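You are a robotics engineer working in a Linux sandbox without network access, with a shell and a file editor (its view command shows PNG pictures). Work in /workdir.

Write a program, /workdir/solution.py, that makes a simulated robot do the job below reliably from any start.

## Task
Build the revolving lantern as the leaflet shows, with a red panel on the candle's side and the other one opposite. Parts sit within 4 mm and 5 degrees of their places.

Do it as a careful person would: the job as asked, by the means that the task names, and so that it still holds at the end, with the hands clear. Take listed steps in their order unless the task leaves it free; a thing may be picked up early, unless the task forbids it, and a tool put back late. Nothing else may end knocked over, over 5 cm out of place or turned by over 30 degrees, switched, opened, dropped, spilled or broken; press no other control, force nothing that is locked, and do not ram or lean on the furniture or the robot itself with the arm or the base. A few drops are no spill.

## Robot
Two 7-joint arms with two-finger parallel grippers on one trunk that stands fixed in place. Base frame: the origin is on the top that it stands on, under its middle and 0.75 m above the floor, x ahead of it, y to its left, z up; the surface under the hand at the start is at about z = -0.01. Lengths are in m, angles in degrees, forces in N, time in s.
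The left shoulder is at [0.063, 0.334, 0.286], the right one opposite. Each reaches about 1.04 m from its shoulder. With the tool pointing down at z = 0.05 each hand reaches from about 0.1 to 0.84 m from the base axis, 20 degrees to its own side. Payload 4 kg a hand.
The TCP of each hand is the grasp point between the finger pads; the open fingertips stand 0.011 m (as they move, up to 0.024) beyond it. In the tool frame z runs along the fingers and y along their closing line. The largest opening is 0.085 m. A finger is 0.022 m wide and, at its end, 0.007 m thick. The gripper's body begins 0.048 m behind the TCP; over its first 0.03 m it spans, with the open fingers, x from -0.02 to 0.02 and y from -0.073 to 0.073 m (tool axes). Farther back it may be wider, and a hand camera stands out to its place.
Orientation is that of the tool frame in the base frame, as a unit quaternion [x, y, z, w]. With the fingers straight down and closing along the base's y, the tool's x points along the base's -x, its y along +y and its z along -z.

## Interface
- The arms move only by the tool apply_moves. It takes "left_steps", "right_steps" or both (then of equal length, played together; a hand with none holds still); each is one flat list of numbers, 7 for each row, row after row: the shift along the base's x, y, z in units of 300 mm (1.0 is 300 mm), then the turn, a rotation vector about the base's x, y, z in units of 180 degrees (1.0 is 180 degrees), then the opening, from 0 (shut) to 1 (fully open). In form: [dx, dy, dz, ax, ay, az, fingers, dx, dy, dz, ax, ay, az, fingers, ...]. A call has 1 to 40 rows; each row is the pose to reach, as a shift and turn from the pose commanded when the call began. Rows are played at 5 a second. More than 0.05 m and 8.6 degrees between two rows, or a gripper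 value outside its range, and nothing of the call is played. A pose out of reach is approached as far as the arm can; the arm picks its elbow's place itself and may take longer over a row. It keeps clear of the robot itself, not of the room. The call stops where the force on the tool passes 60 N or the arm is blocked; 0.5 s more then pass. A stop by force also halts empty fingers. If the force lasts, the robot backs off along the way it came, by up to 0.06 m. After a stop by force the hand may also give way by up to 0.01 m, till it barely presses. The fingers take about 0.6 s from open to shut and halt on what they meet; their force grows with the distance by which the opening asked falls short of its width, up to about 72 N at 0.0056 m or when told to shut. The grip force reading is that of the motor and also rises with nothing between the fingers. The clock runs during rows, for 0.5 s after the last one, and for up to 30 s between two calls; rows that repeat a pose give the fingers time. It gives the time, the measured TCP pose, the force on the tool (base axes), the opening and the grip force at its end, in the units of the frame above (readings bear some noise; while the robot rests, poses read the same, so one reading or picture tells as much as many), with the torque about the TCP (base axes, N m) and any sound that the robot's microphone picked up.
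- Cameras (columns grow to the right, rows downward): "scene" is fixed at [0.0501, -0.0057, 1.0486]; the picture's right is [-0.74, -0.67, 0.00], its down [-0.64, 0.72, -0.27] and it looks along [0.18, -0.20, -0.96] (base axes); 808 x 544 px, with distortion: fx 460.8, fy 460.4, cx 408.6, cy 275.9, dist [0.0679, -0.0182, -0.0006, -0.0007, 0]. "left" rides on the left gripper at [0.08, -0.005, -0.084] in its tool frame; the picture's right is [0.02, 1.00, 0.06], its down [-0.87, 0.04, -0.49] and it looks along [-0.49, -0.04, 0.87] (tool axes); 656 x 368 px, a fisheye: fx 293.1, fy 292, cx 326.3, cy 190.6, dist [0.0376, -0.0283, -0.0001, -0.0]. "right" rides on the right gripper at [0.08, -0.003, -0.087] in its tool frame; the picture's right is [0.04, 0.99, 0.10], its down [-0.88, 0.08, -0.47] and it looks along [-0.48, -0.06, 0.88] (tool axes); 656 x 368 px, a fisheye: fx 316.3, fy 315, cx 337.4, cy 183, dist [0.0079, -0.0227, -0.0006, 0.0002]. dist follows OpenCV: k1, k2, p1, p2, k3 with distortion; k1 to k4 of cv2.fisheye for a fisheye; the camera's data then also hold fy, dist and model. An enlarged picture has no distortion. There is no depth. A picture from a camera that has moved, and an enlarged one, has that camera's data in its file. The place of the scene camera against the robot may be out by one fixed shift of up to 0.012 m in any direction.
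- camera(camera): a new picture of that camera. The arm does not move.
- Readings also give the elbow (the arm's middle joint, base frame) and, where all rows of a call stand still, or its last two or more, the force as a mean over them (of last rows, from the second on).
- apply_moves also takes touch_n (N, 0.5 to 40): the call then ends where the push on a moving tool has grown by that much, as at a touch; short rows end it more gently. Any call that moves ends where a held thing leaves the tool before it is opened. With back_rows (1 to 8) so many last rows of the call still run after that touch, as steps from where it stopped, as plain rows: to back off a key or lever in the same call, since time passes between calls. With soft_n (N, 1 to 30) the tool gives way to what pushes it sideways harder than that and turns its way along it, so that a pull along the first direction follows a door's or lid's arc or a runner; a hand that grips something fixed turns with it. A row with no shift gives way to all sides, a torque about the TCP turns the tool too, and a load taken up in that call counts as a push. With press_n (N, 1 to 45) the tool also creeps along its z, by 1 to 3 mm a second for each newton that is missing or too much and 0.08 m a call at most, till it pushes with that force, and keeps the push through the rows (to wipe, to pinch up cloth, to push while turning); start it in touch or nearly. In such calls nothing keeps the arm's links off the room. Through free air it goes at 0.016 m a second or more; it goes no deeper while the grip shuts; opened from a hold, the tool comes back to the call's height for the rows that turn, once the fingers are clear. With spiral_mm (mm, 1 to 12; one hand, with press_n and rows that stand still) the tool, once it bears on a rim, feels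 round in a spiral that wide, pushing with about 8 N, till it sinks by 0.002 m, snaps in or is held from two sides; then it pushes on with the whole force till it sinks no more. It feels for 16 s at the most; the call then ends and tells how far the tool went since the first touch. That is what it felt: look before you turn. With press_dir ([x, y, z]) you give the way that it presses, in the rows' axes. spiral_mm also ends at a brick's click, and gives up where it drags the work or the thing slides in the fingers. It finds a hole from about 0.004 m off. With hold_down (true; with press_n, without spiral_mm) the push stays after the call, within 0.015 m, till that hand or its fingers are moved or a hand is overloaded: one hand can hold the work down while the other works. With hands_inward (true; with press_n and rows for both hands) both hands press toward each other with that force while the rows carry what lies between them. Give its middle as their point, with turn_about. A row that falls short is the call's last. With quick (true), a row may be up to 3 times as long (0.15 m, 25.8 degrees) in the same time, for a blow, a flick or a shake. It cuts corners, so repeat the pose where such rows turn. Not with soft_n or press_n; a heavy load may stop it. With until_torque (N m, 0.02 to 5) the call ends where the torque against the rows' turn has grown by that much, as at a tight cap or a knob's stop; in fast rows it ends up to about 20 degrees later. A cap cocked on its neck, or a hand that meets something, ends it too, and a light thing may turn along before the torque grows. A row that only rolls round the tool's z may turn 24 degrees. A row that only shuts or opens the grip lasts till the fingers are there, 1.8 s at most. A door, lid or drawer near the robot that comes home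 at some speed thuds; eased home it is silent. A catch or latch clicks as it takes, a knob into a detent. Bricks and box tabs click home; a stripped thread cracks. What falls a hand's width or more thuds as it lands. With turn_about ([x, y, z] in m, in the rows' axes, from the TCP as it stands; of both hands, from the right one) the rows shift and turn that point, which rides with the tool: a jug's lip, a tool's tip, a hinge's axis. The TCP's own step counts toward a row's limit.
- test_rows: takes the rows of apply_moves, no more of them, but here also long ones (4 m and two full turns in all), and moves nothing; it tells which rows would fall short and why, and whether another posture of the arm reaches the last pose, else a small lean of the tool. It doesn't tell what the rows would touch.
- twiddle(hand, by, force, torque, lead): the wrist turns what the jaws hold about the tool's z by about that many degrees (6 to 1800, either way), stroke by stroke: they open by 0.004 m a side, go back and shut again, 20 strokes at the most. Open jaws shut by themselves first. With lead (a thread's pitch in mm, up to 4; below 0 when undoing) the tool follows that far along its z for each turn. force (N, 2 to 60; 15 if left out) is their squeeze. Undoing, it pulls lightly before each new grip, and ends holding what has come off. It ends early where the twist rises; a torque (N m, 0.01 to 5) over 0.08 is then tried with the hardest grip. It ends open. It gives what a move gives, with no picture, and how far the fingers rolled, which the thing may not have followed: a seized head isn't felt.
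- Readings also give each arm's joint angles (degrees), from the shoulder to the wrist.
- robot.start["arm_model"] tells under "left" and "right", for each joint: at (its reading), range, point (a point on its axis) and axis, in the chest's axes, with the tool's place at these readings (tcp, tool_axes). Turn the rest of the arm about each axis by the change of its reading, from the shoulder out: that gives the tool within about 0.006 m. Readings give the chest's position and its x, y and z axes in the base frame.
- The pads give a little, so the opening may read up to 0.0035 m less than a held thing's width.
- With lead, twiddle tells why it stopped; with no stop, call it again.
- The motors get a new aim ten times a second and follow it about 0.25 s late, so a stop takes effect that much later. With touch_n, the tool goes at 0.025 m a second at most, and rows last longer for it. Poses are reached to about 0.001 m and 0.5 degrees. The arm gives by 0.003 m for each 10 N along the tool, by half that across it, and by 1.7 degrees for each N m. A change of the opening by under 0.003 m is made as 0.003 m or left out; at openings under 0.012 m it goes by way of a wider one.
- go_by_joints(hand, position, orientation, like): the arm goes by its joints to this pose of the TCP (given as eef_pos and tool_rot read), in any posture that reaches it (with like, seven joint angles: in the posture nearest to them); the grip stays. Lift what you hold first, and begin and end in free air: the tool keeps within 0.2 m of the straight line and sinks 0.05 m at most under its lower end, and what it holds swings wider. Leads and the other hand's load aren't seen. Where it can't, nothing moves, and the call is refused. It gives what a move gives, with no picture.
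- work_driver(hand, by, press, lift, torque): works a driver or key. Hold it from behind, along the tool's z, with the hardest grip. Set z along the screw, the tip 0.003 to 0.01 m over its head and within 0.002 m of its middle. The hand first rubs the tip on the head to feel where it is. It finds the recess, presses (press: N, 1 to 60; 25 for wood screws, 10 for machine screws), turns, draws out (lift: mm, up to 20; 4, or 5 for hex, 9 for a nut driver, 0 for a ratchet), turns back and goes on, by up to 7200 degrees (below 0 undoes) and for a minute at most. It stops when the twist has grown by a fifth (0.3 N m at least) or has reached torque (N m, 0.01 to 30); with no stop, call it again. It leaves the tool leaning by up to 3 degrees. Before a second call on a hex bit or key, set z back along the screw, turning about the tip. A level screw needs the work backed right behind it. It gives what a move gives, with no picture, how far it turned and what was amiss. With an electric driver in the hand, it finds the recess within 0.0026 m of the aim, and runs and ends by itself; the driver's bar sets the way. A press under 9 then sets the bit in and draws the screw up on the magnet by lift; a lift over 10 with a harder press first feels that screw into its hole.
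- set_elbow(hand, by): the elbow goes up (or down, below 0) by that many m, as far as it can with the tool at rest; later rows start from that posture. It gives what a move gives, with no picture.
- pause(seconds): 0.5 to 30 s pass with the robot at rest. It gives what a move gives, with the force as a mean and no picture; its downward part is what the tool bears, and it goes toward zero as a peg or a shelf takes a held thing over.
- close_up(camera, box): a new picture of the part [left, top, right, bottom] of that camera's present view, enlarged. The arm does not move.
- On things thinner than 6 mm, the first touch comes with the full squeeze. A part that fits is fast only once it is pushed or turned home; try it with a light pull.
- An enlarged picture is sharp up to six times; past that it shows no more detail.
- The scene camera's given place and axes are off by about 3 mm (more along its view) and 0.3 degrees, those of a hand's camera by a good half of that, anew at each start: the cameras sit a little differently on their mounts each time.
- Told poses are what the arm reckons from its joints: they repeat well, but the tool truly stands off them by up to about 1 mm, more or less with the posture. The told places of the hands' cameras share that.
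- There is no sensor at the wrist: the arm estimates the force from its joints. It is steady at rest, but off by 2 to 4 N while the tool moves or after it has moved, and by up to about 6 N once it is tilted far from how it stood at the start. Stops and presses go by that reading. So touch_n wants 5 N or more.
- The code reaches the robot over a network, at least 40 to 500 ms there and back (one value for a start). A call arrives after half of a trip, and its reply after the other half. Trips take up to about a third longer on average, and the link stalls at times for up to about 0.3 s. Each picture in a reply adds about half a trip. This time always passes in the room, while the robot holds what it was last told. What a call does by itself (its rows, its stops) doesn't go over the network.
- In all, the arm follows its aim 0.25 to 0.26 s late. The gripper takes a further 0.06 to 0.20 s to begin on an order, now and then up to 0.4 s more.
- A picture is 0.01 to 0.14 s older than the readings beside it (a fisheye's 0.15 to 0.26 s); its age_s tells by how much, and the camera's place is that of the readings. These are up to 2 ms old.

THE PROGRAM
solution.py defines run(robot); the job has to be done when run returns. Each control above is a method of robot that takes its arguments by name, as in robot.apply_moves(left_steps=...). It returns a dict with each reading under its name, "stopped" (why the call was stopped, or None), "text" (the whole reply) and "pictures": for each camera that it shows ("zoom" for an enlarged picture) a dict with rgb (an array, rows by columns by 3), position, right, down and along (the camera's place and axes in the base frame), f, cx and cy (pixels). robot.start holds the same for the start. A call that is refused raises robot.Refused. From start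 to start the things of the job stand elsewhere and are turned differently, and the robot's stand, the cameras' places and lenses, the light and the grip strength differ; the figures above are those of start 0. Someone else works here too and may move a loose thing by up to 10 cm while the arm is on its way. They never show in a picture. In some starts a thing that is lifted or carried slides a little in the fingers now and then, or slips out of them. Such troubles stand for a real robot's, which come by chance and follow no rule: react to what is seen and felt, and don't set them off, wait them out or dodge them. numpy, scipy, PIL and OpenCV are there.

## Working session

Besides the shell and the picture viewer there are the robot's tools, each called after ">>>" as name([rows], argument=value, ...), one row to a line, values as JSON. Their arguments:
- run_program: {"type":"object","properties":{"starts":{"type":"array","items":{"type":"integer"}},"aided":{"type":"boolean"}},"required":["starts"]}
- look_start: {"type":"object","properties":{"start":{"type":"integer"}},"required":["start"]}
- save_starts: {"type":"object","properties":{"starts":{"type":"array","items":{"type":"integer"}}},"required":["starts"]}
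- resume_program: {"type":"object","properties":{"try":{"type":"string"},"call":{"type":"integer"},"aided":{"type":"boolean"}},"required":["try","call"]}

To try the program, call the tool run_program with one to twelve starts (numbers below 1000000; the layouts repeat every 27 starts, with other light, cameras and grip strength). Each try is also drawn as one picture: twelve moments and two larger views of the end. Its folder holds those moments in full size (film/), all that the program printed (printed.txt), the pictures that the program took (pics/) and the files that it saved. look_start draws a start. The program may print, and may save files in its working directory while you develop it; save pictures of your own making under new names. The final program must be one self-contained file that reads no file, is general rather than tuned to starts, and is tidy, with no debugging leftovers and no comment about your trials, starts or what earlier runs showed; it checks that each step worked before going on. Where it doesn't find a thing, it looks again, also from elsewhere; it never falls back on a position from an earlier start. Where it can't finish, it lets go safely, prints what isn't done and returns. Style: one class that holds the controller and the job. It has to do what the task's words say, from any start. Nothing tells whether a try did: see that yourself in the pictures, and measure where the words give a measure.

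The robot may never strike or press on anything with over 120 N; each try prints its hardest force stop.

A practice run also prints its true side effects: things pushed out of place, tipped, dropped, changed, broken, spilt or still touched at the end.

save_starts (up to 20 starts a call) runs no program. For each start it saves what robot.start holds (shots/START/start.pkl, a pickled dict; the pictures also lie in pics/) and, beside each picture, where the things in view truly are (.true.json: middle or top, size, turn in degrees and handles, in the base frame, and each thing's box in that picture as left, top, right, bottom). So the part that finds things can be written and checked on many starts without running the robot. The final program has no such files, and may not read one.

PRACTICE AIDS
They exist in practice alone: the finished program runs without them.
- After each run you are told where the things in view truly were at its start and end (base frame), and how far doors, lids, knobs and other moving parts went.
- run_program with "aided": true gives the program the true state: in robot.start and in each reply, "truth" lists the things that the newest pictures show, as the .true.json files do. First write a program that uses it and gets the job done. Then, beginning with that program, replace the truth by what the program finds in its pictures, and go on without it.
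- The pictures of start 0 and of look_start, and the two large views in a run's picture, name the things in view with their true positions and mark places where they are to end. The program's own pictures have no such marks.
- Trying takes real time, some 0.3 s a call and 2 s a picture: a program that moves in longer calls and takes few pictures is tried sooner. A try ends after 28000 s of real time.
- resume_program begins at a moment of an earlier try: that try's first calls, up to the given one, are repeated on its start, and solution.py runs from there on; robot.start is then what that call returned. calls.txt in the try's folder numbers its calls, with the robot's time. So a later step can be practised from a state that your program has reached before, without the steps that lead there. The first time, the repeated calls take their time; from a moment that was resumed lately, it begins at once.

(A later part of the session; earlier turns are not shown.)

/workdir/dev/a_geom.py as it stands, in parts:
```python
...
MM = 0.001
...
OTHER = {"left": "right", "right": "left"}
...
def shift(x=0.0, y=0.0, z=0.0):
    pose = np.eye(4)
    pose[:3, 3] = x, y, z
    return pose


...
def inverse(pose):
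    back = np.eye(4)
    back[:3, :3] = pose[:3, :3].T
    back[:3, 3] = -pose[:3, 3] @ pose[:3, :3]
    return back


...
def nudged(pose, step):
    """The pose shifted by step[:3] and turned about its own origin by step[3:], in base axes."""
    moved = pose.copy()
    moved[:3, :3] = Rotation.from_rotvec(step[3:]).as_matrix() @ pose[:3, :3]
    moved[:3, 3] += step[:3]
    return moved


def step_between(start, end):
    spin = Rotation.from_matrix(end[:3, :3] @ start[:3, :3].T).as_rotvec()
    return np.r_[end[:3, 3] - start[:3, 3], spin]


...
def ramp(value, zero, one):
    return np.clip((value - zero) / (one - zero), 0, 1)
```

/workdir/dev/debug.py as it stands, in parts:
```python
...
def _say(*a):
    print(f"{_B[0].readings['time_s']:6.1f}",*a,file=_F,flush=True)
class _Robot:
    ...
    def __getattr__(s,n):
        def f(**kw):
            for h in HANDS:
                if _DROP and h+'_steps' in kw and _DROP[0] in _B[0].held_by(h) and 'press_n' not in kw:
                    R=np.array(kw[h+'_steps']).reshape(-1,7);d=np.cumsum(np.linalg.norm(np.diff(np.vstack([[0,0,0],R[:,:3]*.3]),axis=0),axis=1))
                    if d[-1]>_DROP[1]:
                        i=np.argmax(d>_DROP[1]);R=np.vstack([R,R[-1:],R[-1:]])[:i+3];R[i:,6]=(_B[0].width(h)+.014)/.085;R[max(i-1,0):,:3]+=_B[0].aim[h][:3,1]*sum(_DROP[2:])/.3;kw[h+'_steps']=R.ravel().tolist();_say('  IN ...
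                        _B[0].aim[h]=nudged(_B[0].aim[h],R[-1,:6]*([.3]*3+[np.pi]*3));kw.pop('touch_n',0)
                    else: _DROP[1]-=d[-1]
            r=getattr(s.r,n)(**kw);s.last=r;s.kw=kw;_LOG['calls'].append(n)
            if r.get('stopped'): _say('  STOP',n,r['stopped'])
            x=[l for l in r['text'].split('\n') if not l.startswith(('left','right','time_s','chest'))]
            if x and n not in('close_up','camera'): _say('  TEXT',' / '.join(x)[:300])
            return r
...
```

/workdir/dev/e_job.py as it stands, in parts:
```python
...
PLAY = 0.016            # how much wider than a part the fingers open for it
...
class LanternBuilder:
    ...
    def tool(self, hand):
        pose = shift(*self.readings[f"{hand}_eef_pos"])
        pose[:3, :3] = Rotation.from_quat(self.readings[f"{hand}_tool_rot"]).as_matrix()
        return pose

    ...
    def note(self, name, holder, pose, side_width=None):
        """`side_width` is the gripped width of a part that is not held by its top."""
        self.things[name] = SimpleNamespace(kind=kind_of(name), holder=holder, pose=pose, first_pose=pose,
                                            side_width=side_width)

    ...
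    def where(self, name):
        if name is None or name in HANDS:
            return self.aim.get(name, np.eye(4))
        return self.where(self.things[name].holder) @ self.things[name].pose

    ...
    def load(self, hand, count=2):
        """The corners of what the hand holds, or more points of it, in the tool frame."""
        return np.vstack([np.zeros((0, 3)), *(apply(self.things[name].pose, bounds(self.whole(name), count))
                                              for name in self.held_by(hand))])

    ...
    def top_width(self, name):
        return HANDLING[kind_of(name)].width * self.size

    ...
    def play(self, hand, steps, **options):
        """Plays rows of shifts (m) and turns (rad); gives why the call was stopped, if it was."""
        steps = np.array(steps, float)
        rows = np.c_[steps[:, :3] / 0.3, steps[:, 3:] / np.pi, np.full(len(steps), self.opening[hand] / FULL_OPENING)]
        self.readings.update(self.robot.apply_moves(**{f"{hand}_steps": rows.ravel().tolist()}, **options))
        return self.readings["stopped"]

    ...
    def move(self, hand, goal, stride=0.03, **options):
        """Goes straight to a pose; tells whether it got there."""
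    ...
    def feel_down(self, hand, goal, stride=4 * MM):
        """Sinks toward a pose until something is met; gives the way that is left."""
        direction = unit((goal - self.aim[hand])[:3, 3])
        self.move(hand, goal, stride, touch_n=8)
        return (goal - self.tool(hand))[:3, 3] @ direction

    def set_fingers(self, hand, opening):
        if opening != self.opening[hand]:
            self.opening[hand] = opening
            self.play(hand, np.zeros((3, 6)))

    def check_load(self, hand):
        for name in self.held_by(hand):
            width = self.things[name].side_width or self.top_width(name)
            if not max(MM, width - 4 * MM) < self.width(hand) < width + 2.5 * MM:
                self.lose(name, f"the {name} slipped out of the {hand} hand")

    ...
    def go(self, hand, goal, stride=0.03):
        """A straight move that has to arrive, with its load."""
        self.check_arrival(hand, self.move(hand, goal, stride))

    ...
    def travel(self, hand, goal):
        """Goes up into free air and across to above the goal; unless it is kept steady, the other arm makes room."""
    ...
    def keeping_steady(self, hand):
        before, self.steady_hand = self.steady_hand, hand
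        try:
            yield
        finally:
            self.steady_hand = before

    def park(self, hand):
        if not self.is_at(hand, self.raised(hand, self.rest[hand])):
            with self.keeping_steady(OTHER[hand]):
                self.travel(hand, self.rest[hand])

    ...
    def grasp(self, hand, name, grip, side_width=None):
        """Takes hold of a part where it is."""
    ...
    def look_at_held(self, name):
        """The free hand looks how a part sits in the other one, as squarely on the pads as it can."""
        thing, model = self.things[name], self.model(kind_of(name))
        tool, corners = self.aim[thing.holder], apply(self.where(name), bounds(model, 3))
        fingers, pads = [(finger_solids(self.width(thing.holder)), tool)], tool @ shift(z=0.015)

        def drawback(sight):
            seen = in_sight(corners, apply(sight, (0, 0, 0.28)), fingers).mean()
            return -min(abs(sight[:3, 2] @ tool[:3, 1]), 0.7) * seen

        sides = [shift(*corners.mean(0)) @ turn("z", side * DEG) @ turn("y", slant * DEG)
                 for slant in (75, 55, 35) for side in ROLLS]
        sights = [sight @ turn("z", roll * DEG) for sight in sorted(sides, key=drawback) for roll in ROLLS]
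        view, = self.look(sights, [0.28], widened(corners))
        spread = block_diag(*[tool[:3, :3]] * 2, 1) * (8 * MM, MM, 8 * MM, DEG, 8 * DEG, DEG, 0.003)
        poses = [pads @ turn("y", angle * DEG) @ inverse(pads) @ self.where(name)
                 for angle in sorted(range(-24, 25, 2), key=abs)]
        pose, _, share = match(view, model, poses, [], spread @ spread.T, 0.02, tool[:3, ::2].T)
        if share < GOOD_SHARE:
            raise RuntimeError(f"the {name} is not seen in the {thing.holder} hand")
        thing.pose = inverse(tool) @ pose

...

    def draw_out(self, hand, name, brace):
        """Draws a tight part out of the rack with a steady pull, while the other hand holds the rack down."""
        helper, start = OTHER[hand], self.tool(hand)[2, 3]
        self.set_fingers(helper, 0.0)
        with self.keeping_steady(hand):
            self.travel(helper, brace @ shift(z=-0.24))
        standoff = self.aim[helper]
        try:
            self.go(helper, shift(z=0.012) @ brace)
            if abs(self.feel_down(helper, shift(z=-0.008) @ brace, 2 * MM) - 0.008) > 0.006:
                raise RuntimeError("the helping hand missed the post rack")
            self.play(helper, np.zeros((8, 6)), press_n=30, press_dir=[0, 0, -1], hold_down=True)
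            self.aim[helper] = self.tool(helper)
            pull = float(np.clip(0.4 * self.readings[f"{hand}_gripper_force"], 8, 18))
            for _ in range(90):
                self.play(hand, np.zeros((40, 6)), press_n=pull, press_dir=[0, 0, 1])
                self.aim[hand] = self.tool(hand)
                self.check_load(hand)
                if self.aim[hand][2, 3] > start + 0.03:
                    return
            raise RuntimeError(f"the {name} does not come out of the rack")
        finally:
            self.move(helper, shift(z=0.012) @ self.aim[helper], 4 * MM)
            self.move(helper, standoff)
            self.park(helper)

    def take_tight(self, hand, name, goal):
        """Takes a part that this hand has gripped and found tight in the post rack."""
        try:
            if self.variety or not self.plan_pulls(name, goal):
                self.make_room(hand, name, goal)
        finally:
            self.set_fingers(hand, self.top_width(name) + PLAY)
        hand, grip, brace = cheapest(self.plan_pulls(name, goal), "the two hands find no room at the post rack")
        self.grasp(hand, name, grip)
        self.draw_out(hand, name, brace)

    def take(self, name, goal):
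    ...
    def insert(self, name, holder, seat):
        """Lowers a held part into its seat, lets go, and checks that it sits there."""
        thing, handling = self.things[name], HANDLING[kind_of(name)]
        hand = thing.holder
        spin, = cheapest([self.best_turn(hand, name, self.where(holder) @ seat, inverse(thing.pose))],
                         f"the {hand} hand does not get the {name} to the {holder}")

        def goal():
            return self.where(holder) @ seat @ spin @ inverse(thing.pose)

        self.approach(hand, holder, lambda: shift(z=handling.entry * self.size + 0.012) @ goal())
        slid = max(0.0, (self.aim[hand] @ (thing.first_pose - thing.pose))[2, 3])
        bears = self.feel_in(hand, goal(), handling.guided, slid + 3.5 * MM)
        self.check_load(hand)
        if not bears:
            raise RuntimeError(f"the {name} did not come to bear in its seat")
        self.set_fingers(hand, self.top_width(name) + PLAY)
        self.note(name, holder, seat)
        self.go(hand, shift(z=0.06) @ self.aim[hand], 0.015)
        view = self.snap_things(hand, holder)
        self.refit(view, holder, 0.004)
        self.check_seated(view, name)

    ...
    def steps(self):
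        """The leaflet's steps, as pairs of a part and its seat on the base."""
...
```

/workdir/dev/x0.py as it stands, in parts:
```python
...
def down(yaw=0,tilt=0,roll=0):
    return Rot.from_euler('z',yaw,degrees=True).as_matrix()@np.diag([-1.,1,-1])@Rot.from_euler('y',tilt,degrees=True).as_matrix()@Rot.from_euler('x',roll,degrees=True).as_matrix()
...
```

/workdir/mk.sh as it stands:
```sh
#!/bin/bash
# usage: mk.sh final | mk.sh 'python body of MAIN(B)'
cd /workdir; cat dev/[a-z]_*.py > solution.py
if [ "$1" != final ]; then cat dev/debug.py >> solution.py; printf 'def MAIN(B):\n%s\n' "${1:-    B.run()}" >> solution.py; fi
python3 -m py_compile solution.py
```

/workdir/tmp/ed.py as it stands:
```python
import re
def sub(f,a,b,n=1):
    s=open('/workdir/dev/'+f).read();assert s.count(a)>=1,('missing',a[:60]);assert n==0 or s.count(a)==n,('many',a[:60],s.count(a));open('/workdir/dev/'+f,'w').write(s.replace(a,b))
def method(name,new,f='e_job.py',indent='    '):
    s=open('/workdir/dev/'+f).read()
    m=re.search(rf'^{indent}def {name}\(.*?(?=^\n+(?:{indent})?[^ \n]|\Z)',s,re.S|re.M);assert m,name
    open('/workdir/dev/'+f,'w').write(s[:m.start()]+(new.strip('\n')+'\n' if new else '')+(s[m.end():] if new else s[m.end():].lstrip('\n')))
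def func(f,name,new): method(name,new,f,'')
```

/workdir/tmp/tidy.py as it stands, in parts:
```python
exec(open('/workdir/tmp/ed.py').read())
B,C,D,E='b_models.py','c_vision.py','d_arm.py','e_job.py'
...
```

```bash
cd /workdir && cat > tmp/resume.sh <<'EOF'
# resume.sh run call 'body'
S=$(python3 - <<PY
import pickle,zlib,base64
d=pickle.load(open('/workdir/runs/$1/state_$2.pkl','rb'));d.pop('lens');print(base64.b64encode(zlib.compress(pickle.dumps(d))))
PY
)
./mk.sh "    import base64,zlib;B.__dict__.update(pickle.loads(zlib.decompress(base64.b64decode($S))));SEATS=dict(B.steps())
$3"
EOF
python3 - <<'EOF'
exec(open('/workdir/tmp/ed.py').read())
sub('debug.py',"""            if r.get('stopped'): _say""","""            if kw.get('press_dir')==[0,0,1]:
                h='left' if 'left_steps' in kw else 'right';Q=Rotation.from_quat(r[h+'_tool_rot']).as_matrix();_say('  PULL',np.array(r[h+'_eef_pos'])*1000,f't{np.degrees(np.arcsin(Q[2,0])):.1f} s{np.degrees(np.arcsin(Q[2,1])):.1f}',r[h+'_force'],r[h+'_wrist_torque'],r[h+'_joint angles'],r[OTHER[h]+'_force'][2])
            if r.get('stopped'): _say""")
sub('debug.py',"'time_s','chest'))]","'time_s','chest','stop'))]")
EOF
bash tmp/resume.sh 033_start77 232 "    B.take('post 4',B.where('base')@SEATS['post 4'])"
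```

```text
(no output)
```

>>> resume_program(try="033_start77", call=232, aided=true)

```text
start 77: the program ran to its end; ended at 680 s after 59 calls; force stops 0; side effects: feast post is still touched; picture: runs/034_start77/film.png
truly, at the start (base frame, m): 
truly, at the end (base frame, m): lantern base middle [0.231, 0.284, 0.012], turned -144.0 degrees; lantern post middle [0.304, 0.273, 0.068], turned 36.0 degrees; lantern post middle [0.159, 0.296, 0.068], turned -145.0 degrees; lantern post middle [0.22, 0.212, 0.068], turned -144.0 degrees; lantern post middle [0.209, 0.409, 0.082], turned -174.0 degrees; spindle middle [0.231, 0.284, 0.043], turned 27.0 degrees; short candle middle [0.22, 0.3, 0.036], turned 98.0 degrees; fish drum middle [0.232, 0.285, 0.075], turned 60.0 degrees; red panel middle [0.148, 0.021, 0.049], turned -73.0 degrees; yellow panel middle [0.184, 0.031, 0.049], turned -73.0 degrees; yellow panel middle [0.219, 0.042, 0.049], turned -73.0 degrees; red panel middle [0.256, 0.053, 0.049], turned -73.0 degrees; lantern crown middle [0.266, -0.179, 0.013], turned -54.0 degrees; post rack middle [0.2, 0.501, 0.008], turned -84.0 degrees; leaflet middle [0.503, 0.202, 0.118], turned -66.0 degrees; panel rack middle [0.202, 0.037, 0.006], turned -73.0 degrees
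"solution.py", line 877, in lose
    raise RuntimeError(trouble)
RuntimeError: the post 4 slipped out of the right hand

real 623 cpu 25
```

```bash
cd /workdir && d=$(ls -d runs/* | tail -1); echo $d; grep "PULL\|STOP.*blocked\|grasp" $d/log.txt | cut -c1-175
```

```text
runs/034_start77
 479.0   grasp left post 4 <-0.0 -2.9 105.4 y-90.0 t-12.0> -> None 
 535.5   grasp right post 4 <-9.2 0.0 105.6 y-0.0 t36.0> -> None 
 558.9   PULL [218.7 414.4 128. ] t33.4 s-0.7 [-0.5, 0.8, 0.5] [0.03, 0.23, -0.17] [70.2, 53.0, -2.1, 66.1, -26.9, 34.8, 48.8] 29.3
 558.9   STOP apply_moves stopped in row 40 (right hand): the arm was blocked; the commanded pose is now the measured one
 568.2   PULL [218.2 412.8 129.7] t31.3 s-1.0 [-0.8, 0.7, 0.4] [-0.12, 0.08, 0.13] [71.2, 53.3, -0.8, 63.9, -24.9, 38.0, 45.6] 28.6
 568.2   STOP apply_moves stopped in row 40 (right hand): the arm was blocked; the commanded pose is now the measured one
 577.5   PULL [217.8 411.5 131.7] t29.4 s-1.2 [-0.1, 0.6, 0.3] [-0.1, -0.14, 0.17] [72.1, 53.7, 0.3, 61.4, -22.8, 41.4, 42.6] 28.9
 577.5   STOP apply_moves stopped in row 40 (right hand): the arm was blocked; the commanded pose is now the measured one
 586.9   PULL [217.4 409.9 134.2] t27.3 s-1.5 [-0.1, 1.4, -0.2] [-0.01, -0.03, 0.15] [72.8, 54.2, 1.2, 58.7, -20.9, 45.1, 39.7] 28.9
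 586.9   STOP apply_moves stopped in row 40 (right hand): the arm was blocked; the commanded pose is now the measured one
 596.2   PULL [217.2 407.9 137.2] t25.1 s-1.9 [0.0, 1.4, -0.9] [0.0, 0.08, 0.04] [73.4, 54.9, 1.8, 55.7, -19.2, 49.1, 37.1] 28.7
 596.2   STOP apply_moves stopped in row 40 (right hand): the arm was blocked; the commanded pose is now the measured one
 605.5   PULL [216.7 407.1 139. ] t23.3 s-2.0 [0.3, 0.8, -1.2] [0.17, 0.11, 0.09] [73.9, 55.8, 2.3, 52.7, -17.6, 52.7, 34.9] 28.8
 605.5   STOP apply_moves stopped in row 40 (right hand): the arm was blocked; the commanded pose is now the measured one
 614.8   PULL [216.5 407.  140.6] t21.8 s-2.1 [0.2, 1.8, -2.3] [0.08, 0.09, -0.05] [74.3, 56.6, 2.6, 49.8, -16.3, 55.8, 33.1] 29.2
 614.8   STOP apply_moves stopped in row 40 (right hand): the arm was blocked; the commanded pose is now the measured one
 624.1   PULL [216.4 406.7 142.3] t19.8 s-2.1 [0.6, 3.2, -1.9] [-0.03, 0.16, -0.04] [74.7, 57.7, 2.9, 46.6, -15.0, 59.3, 31.3] 28.0
 624.1   STOP apply_moves stopped in row 40 (right hand): the arm was blocked; the commanded pose is now the measured one
 633.4   PULL [216.1 405.4 144.1] t18.0 s-2.3 [-0.1, 3.9, -1.6] [0.06, -0.17, -0.13] [75.0, 59.1, 3.1, 42.6, -13.7, 63.6, 29.5] 28.5
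 633.4   STOP apply_moves stopped in row 40 (right hand): the arm was blocked; the commanded pose is now the measured one
 642.8   PULL [215.8 404.2 146.1] t15.3 s-2.9 [0.0, 4.1, -2.4] [0.1, 0.03, -0.15] [75.2, 61.3, 3.3, 36.6, -12.5, 69.7, 27.4] 28.6
 642.8   STOP apply_moves stopped in row 40 (right hand): the arm was blocked; the commanded pose is now the measured one
 652.0   PULL [216.2 400.2 151.3] t12.5 s-3.8 [0.2, 5.1, -2.8] [0.13, 0.03, 0.18] [75.0, 64.1, 3.2, 28.8, -11.6, 77.4, 25.7] 28.3
 652.0   STOP apply_moves stopped in row 40 (right hand): the arm was blocked; the commanded pose is now the measured one
 661.4   PULL [213.7 393.8 161.6] t8.2 s-5.5 [0.9, 3.8, -3.4] [-0.01, 0.05, -0.15] [74.7, 71.6, 3.2, 9.6, -11.3, 93.5, 22.5] 29.3
 661.4   STOP apply_moves stopped in row 40 (right hand): the arm was blocked; the commanded pose is now the measured one
```

```bash
cd /workdir && python3 - <<'EOF'
exec(open('/workdir/tmp/ed.py').read())
E='e_job.py'
method('draw_out','''
    def pull_up(self, hand, name):
        """Pulls steadily on a tight part till it is out; where the arm gives under the pull, aims against that."""
        start = aim = self.aim[hand]
        force = float(np.clip(0.4 * self.readings[f"{hand}_gripper_force"], 8, 18))
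        for _ in range(90):
            steps = np.outer(ramp(np.arange(40), -1, 4), step_between(self.aim[hand], aim) * (1, 1, 0, 1, 1, 1))
            if self.play(hand, steps, press_n=force, press_dir=[0, 0, 1]):
                self.aim[hand] = self.tool(hand)
                aim = nudged(start, step_between(self.tool(hand), aim))
            else:
                self.aim[hand] = shift(z=(self.tool(hand) - aim)[2, 3]) @ aim
            self.check_load(hand)
            if self.aim[hand][2, 3] > start[2, 3] + 0.03:
                return
        raise RuntimeError(f"the {name} does not come out of the rack")

    def draw_out(self, hand, name, brace):
        """Draws a tight part out of the rack while the other hand holds the rack down."""
        helper = OTHER[hand]
        self.set_fingers(helper, 0.0)
        with self.keeping_steady(hand):
            self.travel(helper, brace @ shift(z=-0.24))
        standoff = self.aim[helper]
        try:
            self.go(helper, shift(z=0.012) @ brace)
            if abs(self.feel_down(helper, shift(z=-0.008) @ brace, 2 * MM) - 0.008) > 0.006:
                raise RuntimeError("the helping hand missed the post rack")
            self.play(helper, np.zeros((8, 6)), press_n=30, press_dir=[0, 0, -1], hold_down=True)
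            self.aim[helper] = self.tool(helper)
            self.pull_up(hand, name)
        finally:
            self.move(helper, shift(z=0.012) @ self.aim[helper], 4 * MM)
            self.move(helper, standoff)
            self.park(helper)
''')
sub(E,'''        self.grasp(hand, name, grip)
        self.draw_out(hand, name, brace)
''','''        source = self.things[name]
        self.grasp(hand, name, grip)
        try:
            self.draw_out(hand, name, brace)
        except (RuntimeError, self.robot.Refused):
            if name in self.things and self.where(name)[2, 3] < self.last_seen[name][2, 3] + 0.03:
                self.set_fingers(hand, self.top_width(name) + PLAY)
                self.things[name] = source
            raise
''')
sub(E,'''            raise RuntimeError(f"the {name} is not seen in the {thing.holder} hand")
        thing.pose = inverse(tool) @ pose''','''            raise RuntimeError(f"the {name} is not seen in the {thing.holder} hand")
        self.note(name, thing.holder, inverse(tool) @ pose, thing.side_width)''')
sub(E,'''        if not bears:
            raise''','''        if not bears:
            self.travel(hand, self.aim[hand])
            with self.keeping_steady(hand), suppress(RuntimeError):
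                self.look_at_held(name)
            raise''')
EOF
bash tmp/resume.sh 033_start77 232 "    B.build_in('post 4',SEATS['post 4'])"
```

```text
(no output)
```

>>> resume_program(try="033_start77", call=232, aided=true)

```text
start 77: the program ran to its end; ended at 920 s after 227 calls; force stops 0; side effects: feast post is still touched; picture: runs/035_start77/film.png
truly, at the start (base frame, m): 
truly, at the end (base frame, m): lantern base middle [0.231, 0.284, 0.012], turned -144.0 degrees; lantern post middle [0.304, 0.273, 0.068], turned 36.0 degrees; lantern post middle [0.159, 0.296, 0.068], turned -145.0 degrees; lantern post middle [0.22, 0.212, 0.068], turned -144.0 degrees; lantern post middle [0.22, 0.419, 0.266], turned -168.0 degrees; spindle middle [0.231, 0.284, 0.043], turned 27.0 degrees; short candle middle [0.22, 0.3, 0.036], turned 98.0 degrees; fish drum middle [0.232, 0.285, 0.075], turned 60.0 degrees; red panel middle [0.148, 0.021, 0.049], turned -73.0 degrees; yellow panel middle [0.184, 0.031, 0.049], turned -73.0 degrees; yellow panel middle [0.219, 0.042, 0.049], turned -73.0 degrees; red panel middle [0.256, 0.053, 0.049], turned -73.0 degrees; lantern crown middle [0.266, -0.179, 0.013], turned -54.0 degrees; post rack middle [0.203, 0.506, 0.008], turned -78.0 degrees; leaflet middle [0.503, 0.202, 0.118], turned -66.0 degrees
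the right hand did not get where it was sent; trying again
the post 4 did not come to bear in its seat; trying again
the post 4 did not come to bear in its seat; trying again
the right hand does not get the post 4 to the post rack; trying again
the right hand does not get the post 4 to the post rack; trying again
the right hand does not get the post 4 to the post rack; trying again
the right hand does not get the post 4 to the post rack; trying again
the right hand does not get the post 4 to the post rack; trying again
the right hand does not get the post 4 to the post rack; trying again
the right hand does not get the post 4 to the post rack; trying again
the right hand does not get the post 4 to the post rack; trying again
 823, in cheapest
    raise RuntimeError(trouble)
RuntimeError: the right hand does not get the post 4 to the post rack

real 584 cpu 31
```

```bash
cd /workdir && d=$(ls -d runs/* | tail -1); echo $d; grep "PULL\|STOP.*blocked\|grasp" $d/log.txt | sed 's/STOP.*/STOP/' | cut -c1-105 | head -60; python3 dev/sum.py $(basename $d) | sed 's/STOP@[^c]*cked; the comman//g' | cut -c1-900
```

```text
runs/035_start77
 480.0   grasp left post 4 <-0.0 -2.9 105.4 y-90.0 t-12.0> -> None 
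 540.3   grasp right post 4 <-9.2 0.0 105.6 y-0.0 t36.0> -> None 
 563.7   PULL [219.2 413.6 128.1] t33.5 s-0.5 [0.5, -0.4, 0.3] [0.02, 0.21, 0.12] [69.6, 53.0, -3.2, 66.4
 563.7   STOP
 573.0   PULL [220.  414.3 136.8] t35.7 s-0.9 [1.1, -1.1, -5.2] [-0.11, 0.23, 0.15] [67.3, 52.1, -6.6, 68
 573.0   STOP
 582.3   PULL [220.8 417.1 138.5] t35.4 s-0.6 [0.6, -1.5, -4.7] [0.09, 0.33, 0.19] [67.4, 52.4, -6.9, 67.
 582.3   STOP
 591.6   PULL [220.4 417.  140.1] t36.0 s0.1 [1.0, -0.6, -4.3] [0.09, 0.24, 0.04] [66.9, 52.0, -8.1, 68.2
 591.6   STOP
 601.0   PULL [220.6 417.7 141.6] t36.3 s-0.2 [1.2, -1.0, -4.6] [0.15, 0.36, 0.02] [66.0, 52.2, -9.5, 67.
 601.0   STOP
 610.3   PULL [220.1 418.  143.1] t36.4 s0.0 [1.6, -2.7, -4.5] [-0.02, 0.4, 0.1] [65.8, 52.1, -10.2, 68.1
 610.3   STOP
 619.6   PULL [219.7 418.  144.7] t35.9 s-0.1 [1.5, 0.1, -3.6] [-0.18, 0.17, 0.16] [66.0, 52.0, -10.2, 67
 619.6   STOP
 629.0   PULL [218.8 419.3 146.1] t36.5 s0.2 [2.2, -1.6, -6.0] [-0.29, 0.46, 0.14] [65.3, 52.0, -11.6, 67
 629.0   STOP
 638.3   PULL [222.1 425.  171.7] t39.6 s1.2 [2.2, 1.8, 6.2] [-0.36, 0.45, 0.2] [63.8, 50.2, -13.9, 69.2,
 638.3   STOP
035_start77 918.9 | po4@0          drawn !the right hand did not get where it was sent low(held#12 0.56) low(held#15 0.54) r20.7 r20.4 r20.5 r20.2 r20.0 r19.8 r19.6 r19.5 r19.1 r19.0 r18.7 r18.4 r18.2 r17.5 r17.0 r16.5 r15.5 r14.9 r13.4 mov(held#18 17.8 -24.9 7. r15.6) !the post 4 did not come to bear in its seat r18.4 r18.3 r18.4 r18.6 r18.3 r18.0 r17.5 r17.5 r16.8 r20.1 r19.8 r19.3 r18.4 r18.5 r18.0 r17.6 r17.2 r16.5 r15.9 mov(held#25 5.4 -26.5 6.1 r16.6) !the post 4 did not come to bear in its seat !the right hand does not get the post 4 to the post rack RuntimeError: the right hand does not get the post 4 to the post rack
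```

```bash
cd /workdir; ls; wc -l dev/*.py; cat mk.sh; cat tmp/resume.sh
```

```text
__pycache__
dev
dev_bak015
dev_bak017
dev_bak019
dev_bak023
dev_bak025
dev_bak028
dev_bak029
log.txt
mk.sh
pics
runs
shots
solution.py
start0
tmp
    89 dev/a_geom.py
   179 dev/b_models.py
    33 dev/bundle.py
   360 dev/c_vision.py
     6 dev/colview.py
    10 dev/crop.py
   172 dev/d_arm.py
    82 dev/debug.py
    18 dev/drops.py
    73 dev/dry.py
    28 dev/dry2.py
  1069 dev/e_job.py
    16 dev/findtest.py
    12 dev/held.py
    18 dev/held2.py
    22 dev/ik0.py
    46 dev/lib.py
    17 dev/loctest.py
    38 dev/plantest.py
    31 dev/replay.py
    10 dev/show.py
    29 dev/sum.py
    64 dev/x0.py
  2422 total
#!/bin/bash
# usage: mk.sh final | mk.sh 'python body of MAIN(B)'
cd /workdir; cat dev/[a-z]_*.py > solution.py
if [ "$1" != final ]; then cat dev/debug.py >> solution.py; printf 'def MAIN(B):\n%s\n' "${1:-    B.run()}" >> solution.py; fi
python3 -m py_compile solution.py
# resume.sh run call 'body'
S=$(python3 - <<PY
import pickle,zlib,base64
d=pickle.load(open('/workdir/runs/$1/state_$2.pkl','rb'));d.pop('lens');print(base64.b64encode(zlib.compress(pickle.dumps(d))))
PY
)
./mk.sh "    import base64,zlib;B.__dict__.update(pickle.loads(zlib.decompress(base64.b64decode($S))));SEATS=dict(B.steps())
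$3"
```

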